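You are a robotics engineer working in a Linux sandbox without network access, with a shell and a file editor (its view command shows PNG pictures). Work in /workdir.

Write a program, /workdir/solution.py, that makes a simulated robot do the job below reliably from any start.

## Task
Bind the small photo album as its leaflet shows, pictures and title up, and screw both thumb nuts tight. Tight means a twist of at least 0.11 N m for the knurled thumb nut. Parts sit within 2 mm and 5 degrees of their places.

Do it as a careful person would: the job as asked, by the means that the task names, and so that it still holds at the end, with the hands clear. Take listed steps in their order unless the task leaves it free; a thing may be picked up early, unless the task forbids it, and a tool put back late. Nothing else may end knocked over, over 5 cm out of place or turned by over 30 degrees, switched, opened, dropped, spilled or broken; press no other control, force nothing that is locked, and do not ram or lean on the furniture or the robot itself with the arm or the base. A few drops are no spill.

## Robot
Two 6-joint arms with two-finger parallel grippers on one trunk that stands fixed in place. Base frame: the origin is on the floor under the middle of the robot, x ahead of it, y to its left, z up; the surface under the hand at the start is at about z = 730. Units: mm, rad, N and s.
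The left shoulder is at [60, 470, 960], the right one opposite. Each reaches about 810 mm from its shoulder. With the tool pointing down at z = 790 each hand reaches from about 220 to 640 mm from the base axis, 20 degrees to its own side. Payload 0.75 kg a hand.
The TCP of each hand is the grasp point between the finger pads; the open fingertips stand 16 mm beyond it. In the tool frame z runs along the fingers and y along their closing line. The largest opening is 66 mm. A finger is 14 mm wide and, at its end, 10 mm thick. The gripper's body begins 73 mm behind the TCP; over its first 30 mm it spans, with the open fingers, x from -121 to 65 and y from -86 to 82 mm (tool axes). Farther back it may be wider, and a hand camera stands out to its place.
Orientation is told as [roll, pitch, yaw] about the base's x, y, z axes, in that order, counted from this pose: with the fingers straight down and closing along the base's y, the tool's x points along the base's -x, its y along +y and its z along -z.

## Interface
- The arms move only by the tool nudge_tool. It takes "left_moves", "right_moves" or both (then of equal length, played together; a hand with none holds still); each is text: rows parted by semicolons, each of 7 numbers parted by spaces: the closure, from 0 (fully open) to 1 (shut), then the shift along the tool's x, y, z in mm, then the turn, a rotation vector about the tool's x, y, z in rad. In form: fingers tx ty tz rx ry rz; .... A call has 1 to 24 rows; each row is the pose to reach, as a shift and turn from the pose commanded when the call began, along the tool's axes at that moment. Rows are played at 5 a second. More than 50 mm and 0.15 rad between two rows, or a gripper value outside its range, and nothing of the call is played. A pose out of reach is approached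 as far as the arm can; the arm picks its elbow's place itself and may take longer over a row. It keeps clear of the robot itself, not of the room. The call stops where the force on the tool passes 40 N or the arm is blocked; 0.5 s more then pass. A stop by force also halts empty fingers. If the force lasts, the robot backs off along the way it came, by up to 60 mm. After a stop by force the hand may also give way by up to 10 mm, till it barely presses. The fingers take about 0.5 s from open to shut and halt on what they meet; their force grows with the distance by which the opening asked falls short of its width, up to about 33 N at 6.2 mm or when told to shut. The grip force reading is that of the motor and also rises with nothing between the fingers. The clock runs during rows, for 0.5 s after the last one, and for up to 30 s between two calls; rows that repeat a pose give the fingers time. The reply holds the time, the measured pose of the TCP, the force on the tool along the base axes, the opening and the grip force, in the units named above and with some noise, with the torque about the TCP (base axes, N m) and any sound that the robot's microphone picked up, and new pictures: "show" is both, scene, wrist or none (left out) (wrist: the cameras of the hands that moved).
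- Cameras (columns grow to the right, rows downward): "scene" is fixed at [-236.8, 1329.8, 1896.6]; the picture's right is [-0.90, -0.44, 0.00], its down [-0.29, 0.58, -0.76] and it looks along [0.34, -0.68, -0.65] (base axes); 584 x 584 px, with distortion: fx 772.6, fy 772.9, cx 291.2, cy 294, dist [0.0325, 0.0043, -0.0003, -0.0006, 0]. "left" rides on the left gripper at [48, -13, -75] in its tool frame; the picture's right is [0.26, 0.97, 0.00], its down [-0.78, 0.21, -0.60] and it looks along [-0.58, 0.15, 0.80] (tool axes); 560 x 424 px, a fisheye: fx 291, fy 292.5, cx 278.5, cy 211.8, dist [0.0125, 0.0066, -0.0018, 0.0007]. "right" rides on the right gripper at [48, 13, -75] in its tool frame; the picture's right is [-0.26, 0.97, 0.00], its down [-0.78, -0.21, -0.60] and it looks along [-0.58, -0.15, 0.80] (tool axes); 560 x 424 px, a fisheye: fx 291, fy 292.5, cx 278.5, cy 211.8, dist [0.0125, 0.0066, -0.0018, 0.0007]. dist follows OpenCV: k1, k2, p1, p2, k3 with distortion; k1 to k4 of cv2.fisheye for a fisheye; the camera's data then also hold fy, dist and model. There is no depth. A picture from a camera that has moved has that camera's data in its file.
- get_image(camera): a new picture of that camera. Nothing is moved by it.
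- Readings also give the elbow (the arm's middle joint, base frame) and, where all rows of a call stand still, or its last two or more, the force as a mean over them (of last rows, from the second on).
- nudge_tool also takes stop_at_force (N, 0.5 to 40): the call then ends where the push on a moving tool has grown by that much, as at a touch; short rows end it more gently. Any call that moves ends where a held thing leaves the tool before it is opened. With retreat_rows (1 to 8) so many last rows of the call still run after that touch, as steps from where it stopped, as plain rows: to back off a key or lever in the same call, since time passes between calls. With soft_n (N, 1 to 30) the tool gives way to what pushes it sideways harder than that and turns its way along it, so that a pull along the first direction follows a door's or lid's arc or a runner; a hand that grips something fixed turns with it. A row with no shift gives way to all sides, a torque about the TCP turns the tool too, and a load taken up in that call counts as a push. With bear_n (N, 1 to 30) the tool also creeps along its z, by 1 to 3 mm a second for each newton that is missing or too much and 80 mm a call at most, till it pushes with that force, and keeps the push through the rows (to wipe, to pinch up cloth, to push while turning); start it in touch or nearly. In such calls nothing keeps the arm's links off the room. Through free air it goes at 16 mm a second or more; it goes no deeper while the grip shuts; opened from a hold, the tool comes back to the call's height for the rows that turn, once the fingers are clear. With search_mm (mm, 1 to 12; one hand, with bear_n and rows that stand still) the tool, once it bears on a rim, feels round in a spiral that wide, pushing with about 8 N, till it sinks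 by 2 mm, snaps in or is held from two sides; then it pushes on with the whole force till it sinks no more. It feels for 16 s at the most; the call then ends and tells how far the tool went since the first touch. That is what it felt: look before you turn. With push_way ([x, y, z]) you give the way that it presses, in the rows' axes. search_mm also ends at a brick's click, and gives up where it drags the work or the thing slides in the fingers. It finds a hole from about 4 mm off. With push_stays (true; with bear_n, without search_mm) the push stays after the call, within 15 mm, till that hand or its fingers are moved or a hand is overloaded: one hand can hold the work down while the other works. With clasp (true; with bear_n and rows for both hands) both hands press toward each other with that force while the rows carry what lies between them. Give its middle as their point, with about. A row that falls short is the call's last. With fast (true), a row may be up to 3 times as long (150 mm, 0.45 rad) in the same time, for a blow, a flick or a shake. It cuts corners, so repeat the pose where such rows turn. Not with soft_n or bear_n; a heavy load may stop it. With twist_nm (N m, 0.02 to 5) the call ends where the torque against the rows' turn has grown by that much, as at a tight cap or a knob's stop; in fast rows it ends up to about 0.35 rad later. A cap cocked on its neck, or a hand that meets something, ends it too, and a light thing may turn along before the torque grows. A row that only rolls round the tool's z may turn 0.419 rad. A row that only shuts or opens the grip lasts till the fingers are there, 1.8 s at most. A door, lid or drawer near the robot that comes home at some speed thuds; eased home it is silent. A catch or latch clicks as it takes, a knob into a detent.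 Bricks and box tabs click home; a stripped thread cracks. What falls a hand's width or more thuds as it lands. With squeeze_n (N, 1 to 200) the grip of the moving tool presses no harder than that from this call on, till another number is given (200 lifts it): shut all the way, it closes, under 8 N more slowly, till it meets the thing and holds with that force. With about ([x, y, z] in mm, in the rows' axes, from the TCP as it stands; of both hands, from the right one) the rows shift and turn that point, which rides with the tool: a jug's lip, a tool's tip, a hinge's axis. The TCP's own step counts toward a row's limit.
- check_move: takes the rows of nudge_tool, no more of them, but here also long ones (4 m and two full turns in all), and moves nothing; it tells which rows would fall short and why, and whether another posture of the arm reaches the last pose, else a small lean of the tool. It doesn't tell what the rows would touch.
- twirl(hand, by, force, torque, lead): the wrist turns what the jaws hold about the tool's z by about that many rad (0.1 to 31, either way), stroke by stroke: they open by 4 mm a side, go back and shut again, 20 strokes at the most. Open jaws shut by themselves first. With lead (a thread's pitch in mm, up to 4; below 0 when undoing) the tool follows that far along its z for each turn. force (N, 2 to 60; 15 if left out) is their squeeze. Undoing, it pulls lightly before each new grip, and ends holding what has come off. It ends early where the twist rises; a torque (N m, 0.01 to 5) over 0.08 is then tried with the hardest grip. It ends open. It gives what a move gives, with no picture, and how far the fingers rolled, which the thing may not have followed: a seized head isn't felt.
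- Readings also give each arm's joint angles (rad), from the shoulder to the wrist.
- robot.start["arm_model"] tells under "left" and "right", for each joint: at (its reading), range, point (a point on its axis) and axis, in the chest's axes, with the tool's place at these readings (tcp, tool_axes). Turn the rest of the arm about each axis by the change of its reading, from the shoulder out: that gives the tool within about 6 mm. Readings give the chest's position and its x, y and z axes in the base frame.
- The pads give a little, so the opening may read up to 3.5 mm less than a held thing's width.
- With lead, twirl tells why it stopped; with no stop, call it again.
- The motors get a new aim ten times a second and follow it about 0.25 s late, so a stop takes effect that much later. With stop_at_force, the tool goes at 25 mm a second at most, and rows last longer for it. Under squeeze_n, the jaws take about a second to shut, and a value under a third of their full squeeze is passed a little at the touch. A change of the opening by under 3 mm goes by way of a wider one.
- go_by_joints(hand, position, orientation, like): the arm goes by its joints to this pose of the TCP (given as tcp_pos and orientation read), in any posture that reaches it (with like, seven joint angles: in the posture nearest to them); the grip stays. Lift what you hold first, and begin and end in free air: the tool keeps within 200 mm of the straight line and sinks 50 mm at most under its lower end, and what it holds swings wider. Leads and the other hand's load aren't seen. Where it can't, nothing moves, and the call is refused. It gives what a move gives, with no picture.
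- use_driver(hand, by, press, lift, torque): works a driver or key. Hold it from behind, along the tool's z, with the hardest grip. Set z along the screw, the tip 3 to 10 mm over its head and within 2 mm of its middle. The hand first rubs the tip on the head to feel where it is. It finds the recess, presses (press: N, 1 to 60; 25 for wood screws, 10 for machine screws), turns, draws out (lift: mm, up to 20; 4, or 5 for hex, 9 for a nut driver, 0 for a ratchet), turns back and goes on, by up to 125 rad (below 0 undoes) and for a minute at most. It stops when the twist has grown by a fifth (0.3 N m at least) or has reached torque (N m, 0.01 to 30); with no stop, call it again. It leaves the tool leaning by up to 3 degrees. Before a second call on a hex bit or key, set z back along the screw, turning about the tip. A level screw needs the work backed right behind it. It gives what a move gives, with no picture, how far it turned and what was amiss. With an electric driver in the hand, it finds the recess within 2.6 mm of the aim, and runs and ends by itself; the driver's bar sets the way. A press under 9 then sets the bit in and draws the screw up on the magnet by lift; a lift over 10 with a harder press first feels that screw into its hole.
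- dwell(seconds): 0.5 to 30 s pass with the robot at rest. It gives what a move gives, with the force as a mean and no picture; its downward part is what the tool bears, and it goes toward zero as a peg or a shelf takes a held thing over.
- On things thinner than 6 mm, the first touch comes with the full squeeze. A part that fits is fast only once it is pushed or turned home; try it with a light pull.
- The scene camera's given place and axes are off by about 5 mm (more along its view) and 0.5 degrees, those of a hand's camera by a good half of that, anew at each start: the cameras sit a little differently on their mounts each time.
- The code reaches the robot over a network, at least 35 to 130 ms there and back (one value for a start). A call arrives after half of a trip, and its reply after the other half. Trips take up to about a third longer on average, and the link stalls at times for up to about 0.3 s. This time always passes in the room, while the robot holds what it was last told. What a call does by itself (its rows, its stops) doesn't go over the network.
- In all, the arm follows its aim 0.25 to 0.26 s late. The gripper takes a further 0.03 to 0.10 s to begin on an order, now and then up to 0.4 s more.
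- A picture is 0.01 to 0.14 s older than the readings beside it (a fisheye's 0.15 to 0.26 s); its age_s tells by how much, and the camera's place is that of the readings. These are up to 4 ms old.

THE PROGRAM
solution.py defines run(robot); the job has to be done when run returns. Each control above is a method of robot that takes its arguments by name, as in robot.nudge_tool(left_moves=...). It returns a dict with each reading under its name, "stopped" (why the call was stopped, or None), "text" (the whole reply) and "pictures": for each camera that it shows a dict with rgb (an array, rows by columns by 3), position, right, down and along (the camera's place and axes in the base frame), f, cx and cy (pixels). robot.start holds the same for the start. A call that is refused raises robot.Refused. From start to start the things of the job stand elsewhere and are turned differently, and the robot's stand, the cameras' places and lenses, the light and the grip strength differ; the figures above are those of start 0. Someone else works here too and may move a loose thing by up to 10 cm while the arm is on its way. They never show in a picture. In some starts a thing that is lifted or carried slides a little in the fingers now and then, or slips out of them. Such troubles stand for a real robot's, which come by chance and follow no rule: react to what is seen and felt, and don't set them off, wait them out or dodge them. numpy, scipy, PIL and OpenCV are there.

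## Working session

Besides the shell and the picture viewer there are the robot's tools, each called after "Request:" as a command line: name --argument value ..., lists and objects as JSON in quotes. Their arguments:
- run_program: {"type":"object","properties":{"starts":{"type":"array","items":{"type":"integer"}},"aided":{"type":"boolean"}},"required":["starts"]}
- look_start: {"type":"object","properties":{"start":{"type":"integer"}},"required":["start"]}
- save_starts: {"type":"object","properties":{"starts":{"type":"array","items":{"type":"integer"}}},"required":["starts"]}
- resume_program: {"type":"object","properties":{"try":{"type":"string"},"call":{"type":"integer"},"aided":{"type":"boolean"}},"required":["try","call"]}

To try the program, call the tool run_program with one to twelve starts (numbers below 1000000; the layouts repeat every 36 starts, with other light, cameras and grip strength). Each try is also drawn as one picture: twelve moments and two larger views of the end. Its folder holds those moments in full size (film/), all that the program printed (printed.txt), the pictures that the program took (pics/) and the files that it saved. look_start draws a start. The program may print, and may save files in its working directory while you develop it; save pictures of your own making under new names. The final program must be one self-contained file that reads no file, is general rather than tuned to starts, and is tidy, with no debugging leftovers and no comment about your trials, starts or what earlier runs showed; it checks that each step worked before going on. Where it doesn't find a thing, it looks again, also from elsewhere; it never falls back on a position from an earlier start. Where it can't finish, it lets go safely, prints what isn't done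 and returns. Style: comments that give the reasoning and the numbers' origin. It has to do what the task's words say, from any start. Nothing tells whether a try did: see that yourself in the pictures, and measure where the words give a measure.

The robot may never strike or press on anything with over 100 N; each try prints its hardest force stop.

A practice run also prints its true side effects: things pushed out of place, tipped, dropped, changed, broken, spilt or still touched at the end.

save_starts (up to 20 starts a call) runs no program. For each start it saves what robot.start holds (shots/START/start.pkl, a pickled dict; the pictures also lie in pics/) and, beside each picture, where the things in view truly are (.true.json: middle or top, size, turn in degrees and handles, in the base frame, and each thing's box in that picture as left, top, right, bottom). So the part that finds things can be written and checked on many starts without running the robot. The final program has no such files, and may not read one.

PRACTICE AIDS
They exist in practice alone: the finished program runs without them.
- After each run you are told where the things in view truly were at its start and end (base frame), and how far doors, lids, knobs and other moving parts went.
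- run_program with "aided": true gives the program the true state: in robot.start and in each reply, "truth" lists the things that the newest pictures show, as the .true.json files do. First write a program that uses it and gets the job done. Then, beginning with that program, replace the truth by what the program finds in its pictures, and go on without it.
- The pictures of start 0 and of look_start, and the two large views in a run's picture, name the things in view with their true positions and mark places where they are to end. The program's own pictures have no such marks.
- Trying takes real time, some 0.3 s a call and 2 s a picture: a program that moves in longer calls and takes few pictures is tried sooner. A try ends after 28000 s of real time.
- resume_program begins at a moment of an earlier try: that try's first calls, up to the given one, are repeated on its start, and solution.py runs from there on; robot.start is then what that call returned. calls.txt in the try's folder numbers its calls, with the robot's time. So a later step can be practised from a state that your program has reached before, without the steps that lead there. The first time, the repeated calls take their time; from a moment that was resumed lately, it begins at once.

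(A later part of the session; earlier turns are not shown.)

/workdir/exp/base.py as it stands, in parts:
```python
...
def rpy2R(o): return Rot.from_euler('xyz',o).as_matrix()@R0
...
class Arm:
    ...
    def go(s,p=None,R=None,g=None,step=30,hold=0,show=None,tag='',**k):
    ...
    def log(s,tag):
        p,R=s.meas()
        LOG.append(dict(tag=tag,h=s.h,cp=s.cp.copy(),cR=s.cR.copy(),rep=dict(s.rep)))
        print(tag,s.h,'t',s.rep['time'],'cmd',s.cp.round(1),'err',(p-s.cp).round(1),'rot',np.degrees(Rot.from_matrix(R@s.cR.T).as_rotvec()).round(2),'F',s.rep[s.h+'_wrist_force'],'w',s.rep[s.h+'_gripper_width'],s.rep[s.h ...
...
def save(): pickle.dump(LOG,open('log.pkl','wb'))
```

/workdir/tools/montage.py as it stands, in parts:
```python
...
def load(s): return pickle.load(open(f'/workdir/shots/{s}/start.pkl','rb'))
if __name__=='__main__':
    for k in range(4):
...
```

Request:
run_program --starts '[0]' --aided true

```text
start 0: the program ran to its end; ended at 76 s after 80 calls; force stops 0; side effects: none; picture: runs/003_start0/film.png
truly, at the start (base frame, mm): blue album page middle [280.0, 319.0, 750.0], turned 104.0 degrees; album spacer middle [252.0, 415.0, 747.0], turned 119.0 degrees; orange album page middle [477.0, -94.0, 748.0], turned -1.0 degrees; album spacer middle [310.0, 339.0, 748.0], turned 78.0 degrees; yellow album page middle [498.0, 200.0, 748.0], turned -179.0 degrees; album spacer middle [386.0, 404.0, 747.0], turned -27.0 degrees; green album page middle [479.0, -5.0, 748.0], turned -1.0 degrees; album spacer middle [382.0, 458.0, 731.0], turned 164.0 degrees; album front cover middle [482.0, 84.0, 748.0], turned -1.0 degrees; knurled thumb nut middle [355.0, 30.0, 737.0], turned 93.0 degrees; knurled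 thumb nut middle [361.0, -63.0, 737.0], turned -36.0 degrees; album back cover middle [285.0, 100.0, 762.0], turned -90.0 degrees; spacer rest middle [322.0, 365.0, 738.0], turned 2.0 degrees; page rest middle [482.0, 84.0, 738.0], turned -91.0 degrees; album leaflet middle [735.0, 147.0, 863.0], turned -90.0 degrees; pink mailer right inner wall middle [320.0, 518.0, 731.0], turned to -0.0 degrees (shut 90.0, open 0.0)
truly, at the end (base frame, mm): blue album page middle [280.0, 319.0, 750.0], turned 104.0 degrees; album spacer middle [252.0, 415.0, 747.0], turned 119.0 degrees; orange album page middle [477.0, -94.0, 748.0], turned -1.0 degrees; album spacer middle [310.0, 339.0, 748.0], turned 78.0 degrees; yellow album page middle [498.0, 200.0, 748.0], turned -179.0 degrees; album spacer middle [386.0, 404.0, 747.0], turned -27.0 degrees; green album page middle [479.0, -5.0, 748.0], turned -1.0 degrees; album spacer middle [382.0, 458.0, 731.0], turned 164.0 degrees; album front cover middle [482.0, 84.0, 748.0], turned -1.0 degrees; knurled thumb nut middle [355.0, 30.0, 737.0], turned 93.0 degrees; knurled thumb nut middle [361.0, -63.0, 737.0], turned -36.0 degrees; spacer rest middle [322.0, 365.0, 738.0], turned 2.0 degrees; pink mailer right inner wall middle [320.0, 518.0, 731.0], turned to -0.0 degrees (shut 90.0, open 0.0); pink mailer right wall top middle [320.0, 548.0, 731.0], turned to -0.0 degrees (shut 90.0, open 0.0); pink mailer right outer wall middle [320.0, 579.0, 731.0], turned to -0.0 degrees (shut 90.0, open 0.0); pink mailer right back ear middle [395.0, 589.0, 731.0], turned to 0.0 degrees (shut 90.0, open 0.0)
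truly, parts that move: pink mailer right inner wall turns from 90 (shut) to 0 (open) degrees: -0 at the start, -0 to -0 on the way, -0 at the end; pink mailer right wall top turns from 90 (shut) to 0 (open) degrees: -0 at the start, -0 to -0 on the way, -0 at the end; pink mailer right outer wall turns from 90 (shut) to 0 (open) degrees: -0 at the start, -0 to -0 on the way, -0 at the end; pink mailer right back ear turns from 90 (shut) to 0 (open) degrees: 0 at the start, 0 to 0 on the way, 0 at the end
] F [-2.5, 3.7, -0.7] w 66.1 0.0 None
dz left t 50.1 cmd [288.  88. 833.] err [ 1.4  2.9 -2.9] rot [ 0.52 -0.11 -0.17] F [-3.1, 3.8, -1.2] w 66.1 0.1 None
dz left t 50.9 cmd [288.   88.  833.5] err [ 1.   3.3 -3.3] rot [ 0.57 -0.   -0.17] F [-3.2, 5.5, -2.2] w 66.1 0.0 None
dz left t 51.7 cmd [288.  88. 834.] err [ 1.   3.2 -3.5] rot [ 0.57 -0.   -0.17] F [-2.2, 5.3, -1.5] w 66.1 0.0 None
-dz left t 52.5 cmd [288.   88.  833.5] err [ 1.3  3.1 -2.6] rot [ 0.57 -0.11 -0.17] F [-2.3, 4.5, -2.0] w 66.1 0.1 None
-dz left t 53.3 cmd [288.  88. 833.] err [ 1.3  3.  -2. ] rot [ 0.57 -0.11 -0.17] F [-4.4, 6.7, -1.1] w 66.1 0.0 None
-dz left t 54.1 cmd [288.   88.  832.5] err [ 1.5  2.7 -1.3] rot [ 0.57 -0.11 -0.17] F [-4.1, 6.2, -0.3] w 66.1 0.0 None
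-dz left t 54.9 cmd [288.  88. 832.] err [ 1.6  2.5 -0.6] rot [ 0.52 -0.11 -0.17] F [-1.6, 4.5, 0.5] w 66.1 0.0 None
-dz left t 55.7 cmd [288.   88.  831.5] err [1.6 2.4 0. ] rot [ 0.52 -0.11 -0.17] F [-2.0, 2.9, 0.5] w 66.1 0.1 None
-dz left t 56.5 cmd [288.  88. 831.] err [1.7 2.2 0.5] rot [ 0.52 -0.11 -0.17] F [-1.6, 3.3, 0.7] w 66.1 0.1 None
-dz left t 57.3 cmd [288.   88.  830.5] err [1.8 2.1 1.1] rot [ 0.52 -0.11 -0.17] F [-2.5, 4.1, 1.0] w 66.1 0.0 None
-dz left t 58.1 cmd [288.  88. 830.] err [2.  1.2 1.5] rot [ 0.29 -0.29 -0.12] F [-0.8, 0.4, 1.6] w 66.1 0.0 None
-dz left t 58.9 cmd [288.   88.  829.5] err [2.  1.2 1.9] rot [ 0.29 -0.29 -0.12] F [-0.5, -0.1, 2.7] w 66.1 0.2 None
-dz left t 59.7 cmd [288.  88. 829.] err [2.  1.2 2.4] rot [ 0.29 -0.29 -0.12] F [-0.5, 0.8, 1.0] w 66.1 0.1 None
-dz left t 60.5 cmd [288.   88.  828.5] err [2.3 0.7 2.8] rot [ 0.11 -0.29 -0.17] F [-0.5, -0.5, 2.3] w 66.1 0.1 None
-dz left t 61.3 cmd [288.  88. 828.] err [2.2 0.7 3.2] rot [ 0.11 -0.29 -0.17] F [0.0, -0.2, 1.9] w 66.1 0.2 None
yellow left t 64.9 cmd [480. 200. 830.] err [-2.   0.3  2.3] rot [-0.12 -0.29 -0.52] F [-9.5, 7.0, -0.5] w 66.1 0.0 None
yellow left t 66.4 cmd [480. 200. 790.] err [ 2.6 -2.   4.7] rot [-0.29 -0.63 -0.4 ] F [1.8, -1.4, 2.6] w 66.1 0.1 None
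 left t 68.8 cmd [480. 200. 790.] err [ 2.2 -1.7  3.7] rot [-0.52 -0.4  -0.17] F [-1.6, 0.8, 2.2] w 0.0 23.4 None
 left t 69.9 cmd [480. 200. 830.] err [ -5.1   2.8 -19.3] rot [ 0.98  1.72 -0.24] F [-1.4, 1.9, -4.2] w 66.3 0.0 None
nut left t 72.5 cmd [355.  30. 820.] err [2.6 4.1 3.3] rot [ 0.23 -0.4  -0.23] F [-7.4, 10.6, 0.0] w 66.3 0.0 None
sp left t 76.0 cmd [355. 370. 850.] err [-0.3 -1.7 -3.5] rot [ 0.12  0.69 -0.17] F [8.3, -3.1, -1.9] w 66.3 0.0 None
```

```bash
cd /workdir; ls runs/003_start0 runs/003_start0/pics | head -40; head -c 8500 runs/003_start0/printed.txt | cut -c1-170
```

```text
runs/003_start0:
calls.txt
film
film.png
log.pkl
pics
printed.txt
solution.py

runs/003_start0/pics:
000_left.json
000_left.png
000_right.json
000_right.png
000_scene.json
000_scene.png
003_left.json
003_left.png
006_left.json
006_left.png
008_left.json
008_left.png
011_left.json
011_left.png
082_left.json
082_left.png
084_left.json
084_left.png
086_left.json
086_left.png
090_left.json
090_left.png
092_left.json
092_left.png
dict_keys(['stopped', 'text', 'time', 'left_tcp_pos', 'left_orientation', 'left_wrist_force', 'left_ft_torque', 'left_gripper_width', 'left_gripper_force', 'left_joint an
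park right t 2.5 cmd [ 350. -300. 1000.] err [ 1.7  1.8 -4.8] rot [-0.06  0.8   0.06] F [7.6, 4.4, 2.2] w 65.9 0.1 None
time: 2.5
left_tcp_pos: [412.3, 229.4, 985.0]
left_orientation: [0.007, 0.007, -0.002]
left_wrist_force: [-1.0, 0.8, -0.6]
left_ft_torque: [-0.02, -0.06, 0.0]
left_gripper_width: 66.1
left_gripper_force: 0.1
left_joint angles: [0.6, 0.255, 0.0, 1.485, -0.002, 1.412, 0.597]
left_elbow: [168.8, 397.3, 1237.6]
right_tcp_pos: [351.7, -298.2, 995.2]
right_orientation: [-0.011, 0.023, 0.004]
right_wrist_force: [7.6, 4.4, 2.2]
right_ft_torque: [-0.13, 0.13, -0.02]
right_gripper_width: 65.9
right_gripper_force: 0.1
right_joint angles: [0.531, -0.028, 0.0, 1.824, 0.003, 1.372, 0.525]
right_elbow: [104.3, -446.2, 1259.5]
right joints allow a turn about the tool's z of: [2.443, -3.491]
chest position: [-0.2, 0.2, 960.0]
chest axes: [[1.0, 0.0, 0.0], [0.0, 1.0, 0.0], [0.0, 0.0, 1.0]]
leaflet left t 4.5 cmd [520. 147. 930.] err [-3.9  3.9  1.1] rot [0.55 0.34 0.19] F [-8.4, 7.5, -0.7] w 66.1 0.0 None
dict_keys(['stopped', 'text', 'taken', 'truth', 'pictures']) taken dict_keys(['position', 'right', 'down', 'along', 'f', 'cx', 'cy', 'fy', 'dist', 'model', 'age_s', 'rgb'
jig0 left t 7.2 cmd [300. 100. 900.] err [  4.1   1.8 -10.1] rot [1.03 0.   0.  ] F [6.3, -9.0, -1.8] w 66.1 0.1 None
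jig1 left t 8.9 cmd [300. 100. 830.] err [ 5.4 -1.6  6.2] rot [-0.4  -0.92  0.11] F [2.3, -2.2, 4.3] w 66.1 0.0 None
jig2 left t 12.6 cmd [290.  90. 830.] err [2.8 2.  2.8] rot [-0.11 -0.52  0.17] F [-4.6, 7.5, 0.9] w 66.1 0.0 None
dx left t 13.6 cmd [290.5  90.  830. ] err [2.3 1.7 2.9] rot [-0.11 -0.52  0.17] F [-3.8, 6.7, 0.5] w 66.1 0.0 None
dx left t 14.4 cmd [291.  90. 830.] err [1.9 1.7 2.4] rot [ 0.   -0.52  0.06] F [-5.1, 8.1, -0.2] w 66.1 0.1 None
dx left t 15.2 cmd [291.5  90.  830. ] err [1.7 1.4 2.6] rot [ 0.   -0.52  0.06] F [-5.6, 6.3, 0.3] w 66.1 0.1 None
dx left t 16.0 cmd [292.  90. 830.] err [1.3 1.2 2.9] rot [ 0.   -0.52 -0.06] F [-5.2, 7.8, 0.3] w 66.1 0.0 None
dx left t 16.8 cmd [292.5  90.  830. ] err [0.9 1.2 2.3] rot [ 0.11 -0.4  -0.06] F [-4.7, 8.2, 0.4] w 66.1 0.1 None
dx left t 17.6 cmd [293.  90. 830.] err [0.5 1.  2.4] rot [ 0.   -0.4  -0.06] F [-4.8, 7.8, 0.1] w 66.1 0.0 None
dx left t 18.4 cmd [293.5  90.  830. ] err [0.3 1.  2.2] rot [-0.   -0.52 -0.11] F [-6.8, 7.9, 0.6] w 66.1 0.0 None
dx left t 19.2 cmd [294.  90. 830.] err [0.5 1.3 1.8] rot [ 0.11 -0.4  -0.11] F [-4.3, 8.4, 0.7] w 66.1 0.1 None
-dx left t 20.2 cmd [293.5  90.  830. ] err [1.2 1.1 1.9] rot [ 0.11 -0.4  -0.11] F [-4.7, 7.0, 0.5] w 66.1 0.1 None
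-dx left t 21.0 cmd [293.  90. 830.] err [1.8 1.  2. ] rot [-0.   -0.4  -0.11] F [-3.5, 5.3, 0.6] w 66.1 0.1 None
-dx left t 21.8 cmd [292.5  90.  830. ] err [2.4 0.9 2. ] rot [-0.   -0.4  -0.11] F [-1.9, 4.4, 0.5] w 66.1 0.0 None
-dx left t 22.6 cmd [292.  90. 830.] err [3.  0.7 2. ] rot [-0.   -0.4  -0.11] F [-1.6, 4.6, -0.1] w 66.1 0.0 None
-dx left t 23.4 cmd [291.5  90.  830. ] err [3.4 0.7 2. ] rot [-0.   -0.4  -0.11] F [-0.4, 1.0, 0.3] w 66.1 0.1 None
-dx left t 24.2 cmd [291.  90. 830.] err [3.  0.2 1.9] rot [-0.   -0.4  -0.11] F [0.1, 0.2, 0.9] w 66.1 0.1 None
-dx left t 25.0 cmd [290.5  90.  830. ] err [3.4 0.2 1.9] rot [-0.   -0.4  -0.11] F [0.1, -0.2, 0.8] w 66.1 0.1 None
-dx left t 25.7 cmd [290.  90. 830.] err [3.7 0.2 1.8] rot [ 0.11 -0.4  -0.11] F [1.3, -1.9, 1.3] w 66.1 0.0 None
-dx left t 26.5 cmd [289.5  90.  830. ] err [ 3.4 -0.1  1.7] rot [ 0.11 -0.4  -0.11] F [2.8, -2.7, 1.1] w 66.1 0.0 None
-dx left t 27.4 cmd [289.  90. 830.] err [ 3.3 -0.4  1.6] rot [ 0.11 -0.4  -0.11] F [2.7, -3.6, 1.1] w 66.1 0.2 None
-dx left t 28.1 cmd [288.5  90.  830. ] err [ 3.6 -0.3  1.4] rot [ 0.11 -0.4  -0.11] F [3.0, -3.2, 1.3] w 66.1 0.1 None
-dx left t 29.0 cmd [288.  90. 830.] err [ 4.  -0.2  1.3] rot [ 0.23 -0.29 -0.17] F [1.9, -3.1, -0.2] w 66.1 0.0 None
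dy left t 29.8 cmd [288.   90.5 830. ] err [ 3.9 -0.6  1.2] rot [ 0.23 -0.29 -0.17] F [2.6, -2.9, 0.6] w 66.1 0.0 None
dy left t 30.6 cmd [288.  91. 830.] err [ 3.6 -0.9  0.9] rot [ 0.23 -0.29 -0.17] F [3.0, -5.3, 1.5] w 66.1 0.1 None
dy left t 31.4 cmd [288.   91.5 830. ] err [ 3.4 -1.1  0.6] rot [ 0.23 -0.29 -0.17] F [3.6, -5.0, 1.3] w 66.1 0.0 None
dy left t 32.2 cmd [288.  92. 830.] err [ 2.6 -0.2 -0.9] rot [ 0.4  -0.17 -0.17] F [2.5, -5.1, 1.0] w 66.1 0.0 None
dy left t 33.0 cmd [288.   92.5 830. ] err [ 2.1  0.  -1.4] rot [ 0.52 -0.17 -0.17] F [2.7, -5.4, 0.8] w 66.1 0.1 None
dy left t 33.8 cmd [288.  93. 830.] err [ 2.  -0.2 -1.7] rot [ 0.52 -0.11 -0.17] F [3.2, -6.3, 0.3] w 66.1 0.1 None
dy left t 34.6 cmd [288.   93.5 830. ] err [ 1.1  0.4 -2.6] rot [ 0.69 -0.   -0.17] F [3.3, -6.2, -0.2] w 66.1 0.1 None
dy left t 35.4 cmd [288.  94. 830.] err [ 1.1  0.1 -2.7] rot [ 0.69 -0.   -0.17] F [3.7, -6.5, 0.1] w 66.1 0.1 None
-dy left t 36.2 cmd [288.   93.5 830. ] err [ 1.   0.8 -2.8] rot [ 0.69 -0.   -0.17] F [3.4, -5.2, 0.3] w 66.1 0.1 None
-dy left t 37.0 cmd [288.  93. 830.] err [ 1.   1.4 -2.8] rot [ 0.69 -0.   -0.17] F [0.6, -2.6, 0.0] w 66.1 0.0 None
-dy left t 37.8 cmd [288.   92.5 830. ] err [ 1.   1.9 -2.8] rot [ 0.69 -0.   -0.17] F [2.0, -2.1, -0.6] w 66.1 0.1 None
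-dy left t 38.6 cmd [288.  92. 830.] err [ 1.   2.3 -2.8] rot [ 0.69 -0.   -0.17] F [-0.8, 1.9, -0.2] w 66.1 0.0 None
-dy left t 39.4 cmd [288.   91.5 830. ] err [ 1.1  2.7 -2.7] rot [ 0.69 -0.   -0.17] F [-0.1, 2.3, -1.1] w 66.1 0.0 None
-dy left t 40.2 cmd [288.  91. 830.] err [ 1.1  3.1 -2.6] rot [ 0.57 -0.   -0.17] F [-3.3, 5.4, -1.3] w 66.1 0.0 None
-dy left t 41.0 cmd [288.   90.5 830. ] err [ 1.1  3.2 -2.4] rot [ 0.57 -0.11 -0.17] F [-3.5, 6.6, -1.8] w 66.1 0.0 None
-dy left t 41.8 cmd [288.  90. 830.] err [ 1.   3.5 -2.2] rot [ 0.57 -0.11 -0.17] F [-3.8, 6.1, 0.4] w 66.1 0.0 None
-dy left t 42.6 cmd [288.   89.5 830. ] err [ 1.   3.7 -2. ] rot [ 0.52 -0.11 -0.12] F [-3.5, 5.4, -0.1] w 66.1 0.1 None
-dy left t 43.6 cmd [288.  89. 830.] err [ 1.5  3.6 -1.8] rot [ 0.52 -0.11 -0.12] F [-4.5, 7.1, -0.9] w 66.1 0.0 None
-dy left t 44.4 cmd [288.   88.5 830. ] err [ 1.8  3.  -1.1] rot [ 0.29 -0.17 -0.12] F [-4.0, 6.6, -1.1] w 66.1 0.0 None
-dy left t 45.2 cmd [288.  88. 830.] err [ 1.9  3.2 -0.9] rot [ 0.29 -0.17 -0.12] F [-3.8, 7.3, -1.4] w 66.1 0.0 None
dz left t 46.1 cmd [288.   88.  830.5] err [ 1.9  3.  -1.2] rot [ 0.29 -0.17 -0.12] F [-3.9, 7.6, -0.3] w 66.1 0.1 None
dz left t 46.9 cmd [288.  88. 831.] err [ 2.   3.  -1.3] rot [ 0.29 -0.17 -0.12] F [-3.5, 6.6, -0.9] w 66.1 0.2 None
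dz left t 47.6 cmd [288.   88.  831.5] err [ 1.8  3.1 -1.6] rot [ 0.4  -0.23 -0.17] F [-3.2, 4.5, -1.6] w 66.1 0.1 None
dz left t 48.5 cmd [288.  88. 832.] err [ 1.9  3.  -2. ] rot [ 0.4  -0.23 -0.17] F [-0.7, 4.2, -1.0] w 66.1 0.1 None
dz left t 49.3 cmd [288.   88.  832.5] err [ 1.8  2.8 -2.4] rot [ 0.4  -0.23 -0.17] F [-2.5, 3.7, -0.7] w 66.1 0.0 None
dz left t 50.1 cmd [288.  88. 833.] err [ 1.4  2.9 -2.9] rot [ 0.52 -0.11 -0.17] F [-3.1, 3.8, -1.2] w 66.1 0.1 None
dz left t 50.9 cmd [288.   88.  833.5] err [ 1.   3.3 -3.3] rot [ 0.57 -0.   -0.17] F [-3.2, 5.5, -2.2] w 66.1 0.0 None
dz left t 51.7 cmd [288.  88. 834.] err [ 1.   3.2 -3.5] rot [ 0.57 -0.   -0.17] F [-2.2, 5.3, -1.5] w 66.1 0.0 None
-dz left t 52.5 cmd [288.   88.  833.5] err [ 1.3  3.1 -2.6] rot [ 0.57 -0.11 -0.17] F [-2.3, 4.5, -2.0] w 66.1 0.1 None
-dz left t 53.3 cmd [288.  88. 833.] err [ 1.3  3.  -2. ] rot [ 0.57 -0.11 -0.17] F [-4.4, 6.7, -1.1] w 66.1 0.0 None
-dz left t 54.1 cmd [288.   88.  832.5] err [ 1.5  2.7 -1.3] rot [ 0.57 -0.11 -0.17] F [-4.1, 6.2, -0.3] w 66.1 0.0 None
-dz left t 54.9 cmd [288.  88. 832.] err [ 1.6  2.5 -0.6] rot [ 0.52 -0.11 -0.17] F [-1.6, 4.5, 0.5] w 66.1 0.0 None
-dz left t 55.7 cmd [288.   88.  831.5] err [1.6 2.4 0. ] rot [ 0.52 -0.11 -0.17] F [-2.0, 2.9, 0.5] w 66.1 0.1 None
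-dz left t 56.5 cmd [288.  88. 831.] err [1.7 2.2 0.5] rot [ 0.52 -0.11 -0.17] F [-1.6, 3.3, 0.7] w 66.1 0.1 None
-dz left t 57.3 cmd [288.   88.  830.5] err [1.8 2.1 1.1] rot [ 0.52 -0.11 -0.17] F [-2.5, 4.1, 1.0] w 66.1 0.0 None
-dz left t 58.1 cmd [288.  88. 830.] err [2.  1.2 1.5] rot [ 0.29 -0.29 -0.1
```

```bash
cd /workdir; cat > tools/m.py <<'E'
import cv2,numpy as np,sys
# usage: m.py out cols scale files...
def mont(ims,cols,out,scale=1):
    h=max(i.shape[0] for i in ims);w=max(i.shape[1] for i in ims)
    ims=[cv2.copyMakeBorder(i,0,h-i.shape[0],0,w-i.shape[1],0) for i in ims]
    while len(ims)%cols: ims.append(np.zeros_like(ims[0]))
    M=np.vstack([np.hstack(ims[i:i+cols]) for i in range(0,len(ims),cols)])
    if scale!=1: M=cv2.resize(M,None,fx=scale,fy=scale,interpolation=cv2.INTER_CUBIC if scale>1 else cv2.INTER_AREA)
    cv2.imwrite(out,M)
if __name__=='__main__':
    ims=[cv2.putText(cv2.imread(f),f.split('/')[-1][:-4],(5,15),0,.5,(0,255,255),1) for f in sys.argv[4:]]
    mont(ims,int(sys.argv[2]),sys.argv[1],float(sys.argv[3]))
E
P=runs/003_start0/pics; python3 tools/m.py view/a.png 3 1 $P/0{03,06,08,11,82,84,86,90,92}_left.png
python3 -c "
import cv2
i=cv2.imread('$P/003_left.png');cv2.imwrite('view/b.png',cv2.resize(i[::-1,::-1],None,fx=2,fy=2,interpolation=cv2.INTER_CUBIC))"; tail -22 runs/003_start0/calls.txt | cut -c1-200
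```

```text
59 53.3 s nudge_tool
60 54.1 s nudge_tool
61 54.9 s nudge_tool
62 55.7 s nudge_tool
63 56.5 s nudge_tool
64 57.3 s nudge_tool
65 58.1 s nudge_tool
66 58.9 s nudge_tool
67 59.7 s nudge_tool
68 60.5 s nudge_tool
69 61.3 s nudge_tool
70 64.9 s nudge_tool
71 65.0 s get_image
72 66.4 s nudge_tool
73 66.5 s get_image
74 68.8 s nudge_tool
75 68.8 s get_image
76 69.9 s nudge_tool
77 72.5 s nudge_tool
78 72.6 s get_image
79 76.0 s nudge_tool
80 76.1 s get_image
```

View /workdir/view/a.png

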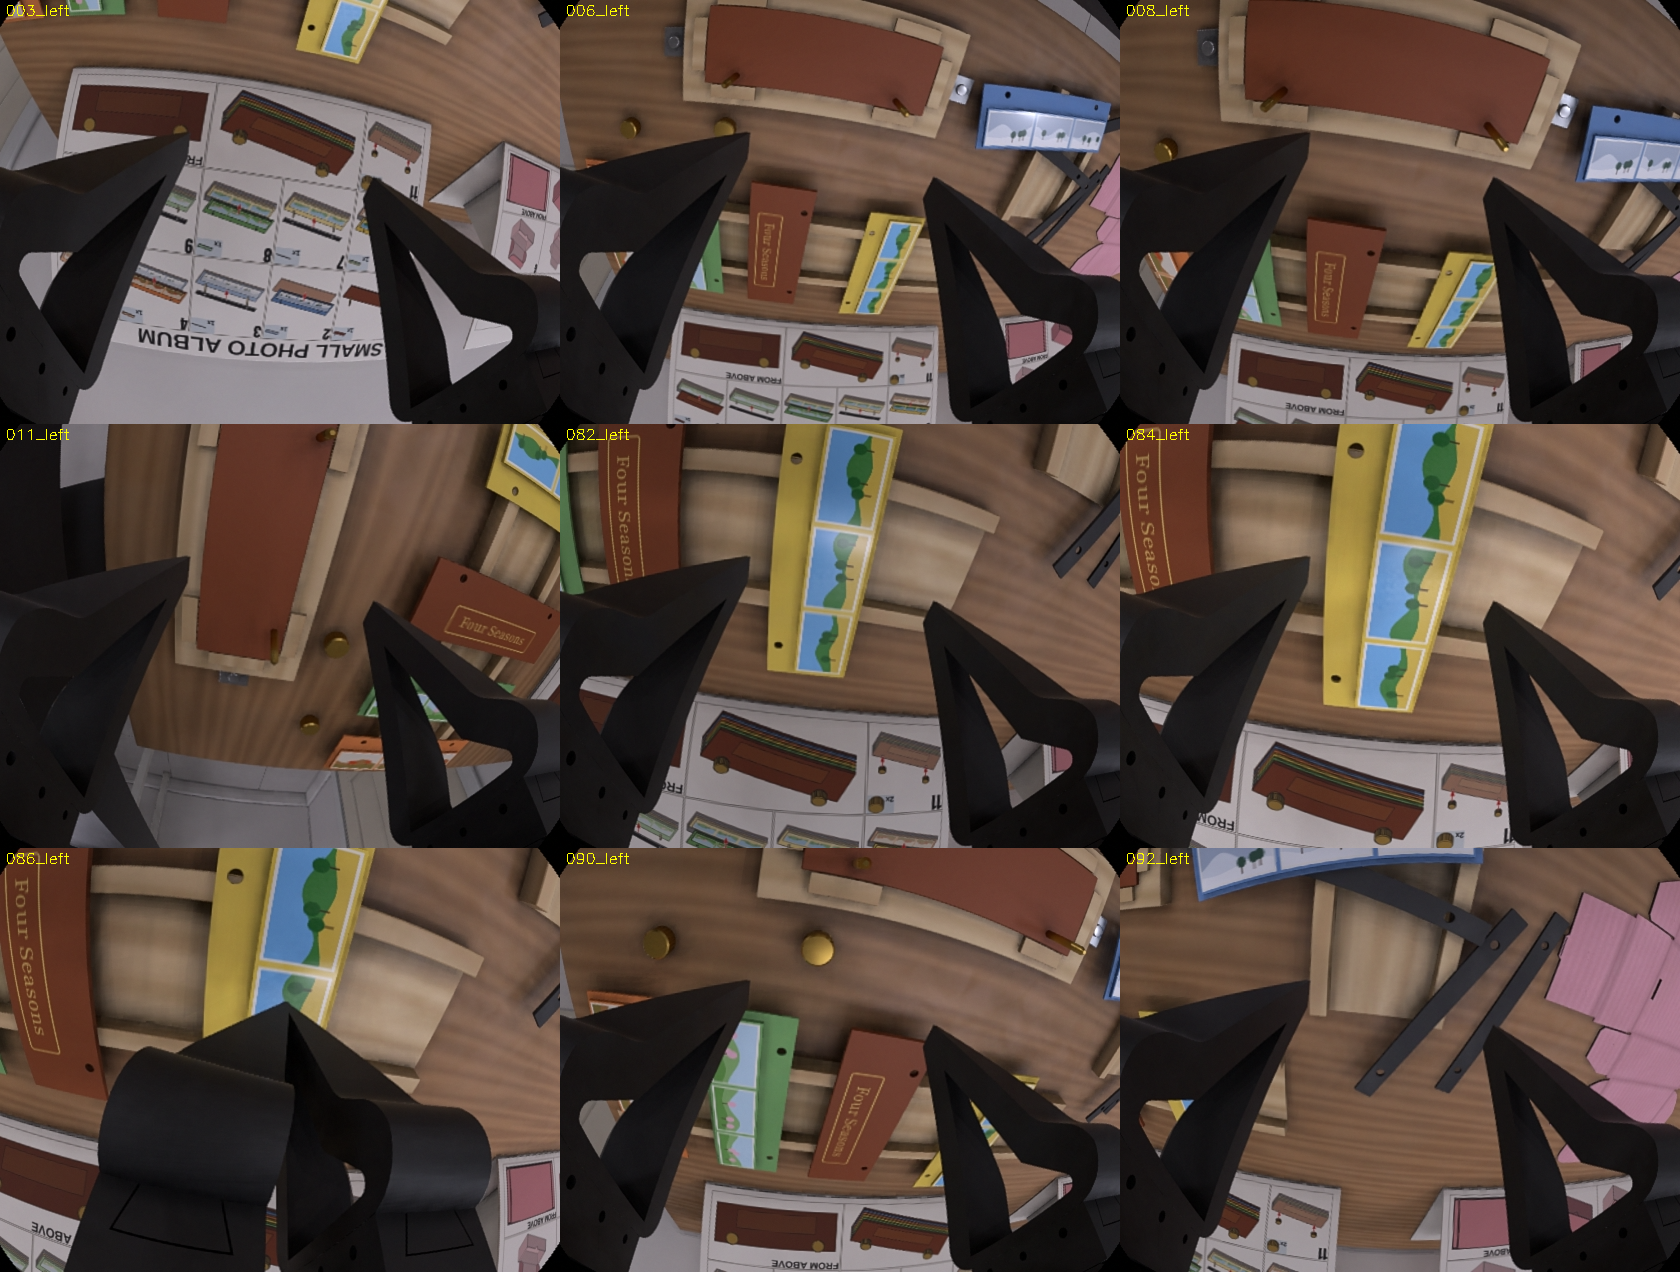

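```bash
cd /workdir; cat > exp/kin.py <<'E'
import numpy as np
from scipy.spatial.transform import Rotation as Rot
J=[0,1,3,4,5,6]
def rv(v):
    a=np.linalg.norm(v)
    if a<1e-12: return np.eye(3)
    k=v/a;K=np.array([[0,-k[2],k[1]],[k[2],0,-k[0]],[-k[1],k[0],0]])
    return np.eye(3)+np.sin(a)*K+(1-np.cos(a))*K@K
class Kin:
    def __init__(s,start,h):
        m=start['arm_model'][h];o=np.array([0,0,960.])
        s.q0=np.array(m['at'])[J];s.pt=np.array(m['point'])[J]+o;s.ax=np.array(m['axis'])[J];s.ax/=np.linalg.norm(s.ax,axis=1)[:,None]
        s.p0=np.array(m['tcp'])+o;s.R0=Rot.from_matrix(np.array(m['tool_axes']).T).as_matrix();s.rng=np.array(m['range'])[J]
    def fk(s,q,jac=False):
        R=np.eye(3);t=np.zeros(3);A=[];P=[]
        for i in range(6):
            A.append(R@s.ax[i]);P.append(R@s.pt[i]+t)
            Ri=rv(s.ax[i]*(q[i]-s.q0[i]));t=t+R@(s.pt[i]-Ri@s.pt[i]);R=R@Ri
        p=R@s.p0+t
        if not jac: return p,R@s.R0
        A=np.array(A);P=np.array(P)
        return p,R@s.R0,np.vstack([np.cross(A,p-P).T,A.T]),A,P
    def ik(s,p,R,q):
        q=np.array(q,float)
        for i in range(40):
            a,B,Jm,_,_=s.fk(q,True)
            e=np.r_[p-a,Rot.from_matrix(R@B.T).as_rotvec()]
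            d=np.linalg.solve(Jm,e);q+=d*min(1,.3/max(1e-9,abs(d).max()))
            if abs(d).max()<1e-7:break
        return q
E
python3 - <<'E'
import sys;sys.path.insert(0,'exp')
from base import *;from kin import *
np.set_printoptions(suppress=True,linewidth=200)
st=pickle.load(open('shots/0/start.pkl','rb'));K=Kin(st,'left')
print(K.fk(np.zeros(6),True)[4].round(1),K.fk(np.zeros(6))[0].round(1),K.fk(np.zeros(6))[1].round(3),K.fk(np.zeros(6),True)[3].round(3))
LG=pickle.load(open('runs/003_start0/log.pkl','rb'))
for i,l in enumerate(LG):
    r=l['rep']
    if l['h']!='left' or 'time' not in r: continue
    q=np.array(r['left_joint angles'])[J];p,R=K.fk(q)
    qm=K.ik(np.array(r['left_tcp_pos']),rpy2R(r['left_orientation']),q);qc=K.ik(l['cp'],l['cR'],q)
    if i<12 or i>68 or i%3==0: print(l['tag'],(p-r['left_tcp_pos']).round(1),q,((qm-qc)*1000).round(1))
print(LG[2]['rep']['truth'][:1], LG[2]['rep']['taken'])
E
```

```text
[[  60.   470.   912. ]
 [  60.   470.   960. ]
 [ 119.6  470.  1260. ]
 [ 119.6  470.  1460. ]
 [ 119.6  470.  1559.9]
 [ 119.6  470.  1664.6]] [ 119.5  470.  1759.6] [[ 1.     0.001 -0.001]
 [-0.001  1.     0.   ]
 [ 0.001 -0.     1.   ]] [[ 0.  0. -1.]
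 [-0.  1.  0.]
 [-0.  1.  0.]
 [ 0. -0. -1.]
 [-0.  1. -0.]
 [-0. -0. -1.]]
leaflet [-0.2  0.1 -0.9] [ 0.726  0.503  1.365 -0.408  0.941  0.913] [  1.  -13.3  16.6  -3.1   8.9   2. ]
jig0 [-0.1 -0.   0.4] [ 0.99   0.398  1.597 -0.01   1.161  0.993] [ -5.5  24.9  -3.3 -10.8  -6.6  -1.2]
jig1 [-0.1  0.2  0.3] [ 0.991  0.476  1.67  -0.01   0.981  0.997] [ -3.9  -7.4 -11.6 -11.5   4.4   4.4]
jig2 [-0.4 -0.2 -0.1] [ 1.023  0.485  1.669 -0.009  0.983 -0.541] [-4.7 -9.2  5.2 -8.  -2.3  2.7]
dx [-0.4  0.1 -0.2] [ 1.023  0.485  1.669 -0.009  0.983 -0.541] [-3.4 -9.4  5.2 -8.  -2.1  4. ]
dx [-0.3 -0.1 -0.1] [ 1.023  0.487  1.667 -0.009  0.984 -0.543] [-2.2 -8.2  4.9 -9.2 -1.4  3.9]
dx [-0.4 -0.2 -0.7] [ 1.023  0.489  1.665 -0.009  0.984 -0.543] [-1.4 -8.1  4.  -9.2 -0.6  4.6]
dx [-0.3 -0.3 -0.5] [ 1.023  0.489  1.663 -0.009  0.986 -0.545] [-0.5 -8.8  4.  -9.2  0.1  3.6]
dx [-0.1  0.5  0. ] [ 1.021  0.49   1.662 -0.009  0.988 -0.548] [ 1.7 -8.5  6.3 -9.2 -2.5  4.8]
-dx [ 0.3 -0.1  0.4] [ 1.019  0.492  1.658 -0.009  0.988 -0.548] [-1.9 -5.4  1.6 -7.1  0.1 -0. ]
-dx [ 0.   0.5 -0.5] [ 1.019  0.494  1.658 -0.009  0.988 -0.548] [-4.7 -2.4 -3.7 -7.1  2.4 -2.7]
-dx [-0.3  0.  -0.3] [ 1.023  0.494  1.658 -0.009  0.988 -0.546] [-4.2  0.5 -8.  -8.4  5.6 -1.6]
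-dx [-0.2  0.4 -0.4] [ 1.026  0.494  1.66  -0.009  0.988 -0.543] [-3.4  2.2 -9.5 -8.4  5.4 -0.8]
dy [-0.1  0.7 -0.4] [ 1.026  0.494  1.662 -0.009  0.988 -0.543] [ -3.    6.  -14.3  -7.6   9.1  -1.9]
dy [ 0.3  0.1 -0.1] [ 1.026  0.494  1.67  -0.009  0.984 -0.543] [ -0.8   8.9 -10.1  -8.7   7.4   1. ]
dy [ 0.1  0.5 -0.5] [ 1.026  0.494  1.677 -0.009  0.983 -0.543] [  0.6  11.9 -10.2  -7.5   8.6   1.8]
-dy [ 0.3 -0.   0.4] [ 1.026  0.492  1.677 -0.009  0.983 -0.543] [-1.3  7.7 -2.4 -7.5  5.  -0.1]
-dy [0.2 0.3 0.2] [ 1.026  0.492  1.677 -0.009  0.983 -0.543] [-3.4  3.8  3.8 -6.3  1.  -2.9]
-dy [ 0.1 -0.2  0.4] [ 1.028  0.492  1.674 -0.009  0.983 -0.541] [-3.4  0.1  7.9 -7.7 -1.3 -1.1]
-dy [0.2 0.2 0.5] [ 1.028  0.492  1.669 -0.009  0.983 -0.539] [-5.1 -1.7  6.6 -6.2 -2.2 -3.6]
dz [ 0.2  0.4 -0.7] [ 1.028  0.494  1.667 -0.009  0.986 -0.539] [-3.9  0.3  5.9 -8.5 -2.2 -2.2]
dz [-0.3  0.4 -0.4] [ 1.03   0.494  1.665 -0.009  0.991 -0.539] [-3.2  4.1  4.4 -7.6 -1.8 -2. ]
-dz [-0.  -0.1 -0.4] [ 1.03   0.494  1.662 -0.009  0.995 -0.538] [-3.   3.4  4.4 -8.2 -0.3 -1.5]
-dz [-0.2  0.3 -0.4] [ 1.03   0.494  1.66  -0.009  0.997 -0.538] [-3.1  1.1  0.4 -7.6  5.1 -2. ]
-dz [ 0.2 -0.3 -0.1] [ 1.03   0.494  1.658 -0.009  0.995 -0.538] [-3.  -0.7 -3.1 -7.6 10.5 -1.9]
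-dz [ 0.4 -0.1  0.1] [ 1.03   0.494  1.658 -0.009  0.991 -0.538] [-2.2 -3.4 -3.5 -8.2  8.6  0.3]
yellow [ 0.1 -0.2  0.1] [ 0.574  0.642  1.386 -0.002  1.108  0.565] [  2.1 -12.8  15.1  -1.1  -7.6  -6.5]
yellow [ 0.2  0.3 -0.2] [ 0.572  0.717  1.388 -0.002  1.025  0.565] [ 1.2 -5.8 -6.9 -2.   0.8 -4.8]
 [-0.2  0.1 -0.4] [0.571 0.719 1.389 0.003 1.025 0.565] [-1.  -4.8 -5.   4.5 -0.9 -6.4]
 [-0.1 -0.2  0.3] [0.572 0.689 1.379 0.002 1.108 0.567] [ 0.1 34.9  7.4  2.  -7.9 -5.1]
nut [0.2 0.1 0.4] [ 0.974  0.759  1.199 -0.007  1.182  0.972] [ -5.4 -12.3  11.6  -8.7   0.1  -6.1]
sp [-0.2  0.4 -0.1] [0.33  0.119 2.203 0.003 0.833 0.323] [ 4.2 15.7 -6.3  2.7  2.6 -0.6]
[{'name': 'blue album page', 'centre': [280.0, 319.0, 750.0], 'size': [170.0, 58.0, 5.0], 'yaw': 104.0, 'tilt': 4, 'foot_top_z': [744.0, 756.0]}] 
```

```bash
cd /workdir; python3 - <<'E'
import pickle,cv2,numpy as np,json
# rectify the leaflet from the scene camera of several starts
def proj(c,P):
    X=(P-c['position'])@np.array([c['right'],c['down'],c['along']]).T
    x=X[...,:2]/X[...,2:];r2=(x**2).sum(-1,keepdims=True);k=c['dist']
    x=x*(1+k[0]*r2+k[1]*r2*r2)
    return x*[c['f'],c['fy']]+[c['cx'],c['cy']]
ims=[]
for s in [23,29]:
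    c=pickle.load(open(f'shots/{s}/start.pkl','rb'))['pictures']['scene']
    im=c['rgb']
    box={23:(260,0,584,300),29:(0,60,270,360)}[s]
    ims.append(cv2.resize(im[box[1]:box[3],box[0]:box[2]],None,fx=2.6,fy=2.6,interpolation=cv2.INTER_CUBIC))
cv2.imwrite('view/a.png',np.hstack(ims)[...,::-1])
E
```

```text
(no output)
```

View /workdir/view/a.png

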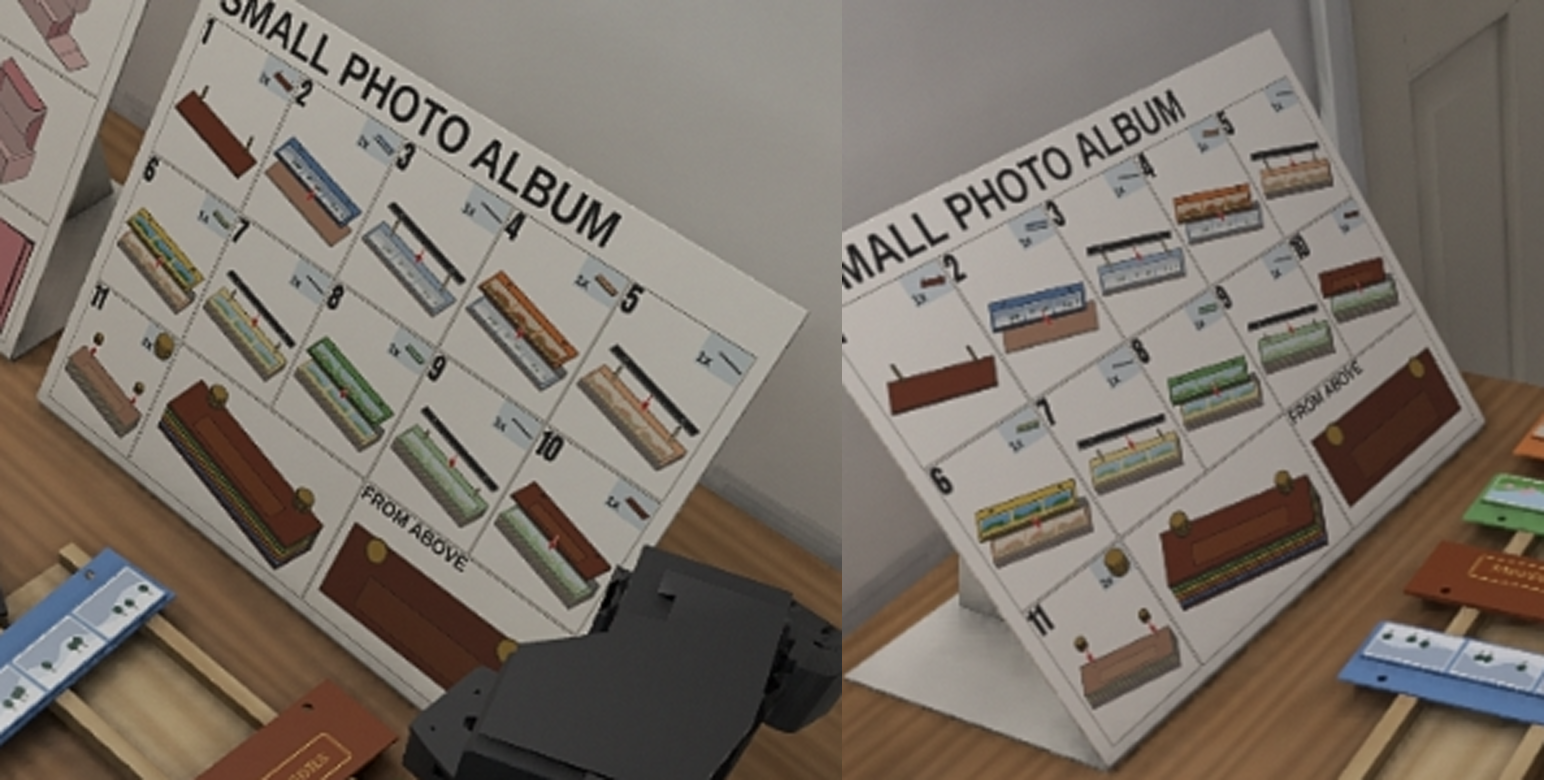

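```bash
cd /workdir
cat exp/base.py exp/kin.py > solution.py; cat >> solution.py <<'E'
def run(robot):
    A={h:Arm(robot,h) for h in ['left','right']};K={h:Kin(robot.start,h) for h in A}
    T={t['name']:t for t in robot.start['truth']}
    jig=np.array(T['album back cover']['centre']);rest=np.array(T['page rest']['centre'])
    rng=np.random.default_rng(1)
    for h,sg in [('left',1),('right',-1)]:
        a=A[h];o=A['right' if h=='left' else 'left']
        o.go([330,-sg*480,1000],rpy2R([0,0,0]),tag='park')
        n=0
        while n<14:
            yaw=rng.uniform(-2.2,2.2)-sg*.6;pit=rng.uniform(-.1,.5);roll=rng.uniform(-.15,.15)
            R=rpy2R([roll,pit,yaw]);aim=jig*[1,1,0]+[rng.uniform(0,120),rng.uniform(-60,60),745]
            look=R@np.array([-.3,0,.95]);p=aim-look*rng.uniform(130,260)-R@np.array([48,0,-75])
            if p[2]<815 or p[0]>480 or p[0]<230:continue
            w=p-R[:,2]*200
            if np.linalg.norm(w-[60,sg*470,960])>590:continue
            q=K[h].ik(p,R,np.array(a.rep[h+'_joint angles'])[J])
            if abs(q[5])>2.9 or abs(q[3])>1.2 or q[4]<.3:continue
            n+=1
            a.go(a.cp*[1,1,0]+[0,0,max(a.cp[2],p[2])]);a.go(p*[1,1,0]+[0,0,a.cp[2]],R)
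            a.go(p,R,hold=4,tag='cal',show='wrist')
        a.go(a.cp+[0,0,30])
        if sg*jig[1]>=0:
            R=rpy2R([0,0,-sg*np.pi/2]);p=jig*[1,1,0]+[0,sg*25,805]
            a.go(p+[0,0,30],R);a.go(p,R,hold=4,tag='bl',show='wrist')
            for d in [[8,0,0],[3,0,0],[-8,0,0],[-3,0,0],[0,8,0],[0,-8,0],[0,-3,0],[0,0,8],[0,0,-8],[0,0,-5]]:
                a.go(a.cp+d,hold=3,tag='bl',show='wrist')
            for w in [[0,0,.03],[0,0,-.03],[0,.04,0],[0,-.04,0],[.04,0,0],[-.04,0,0]]:
                a.go(R=rv(np.array(w))@a.cR,hold=3,tag='bl',show='wrist')
            a.go(a.cp+[0,0,50])
    save()
E
```

```text
(no output)
```

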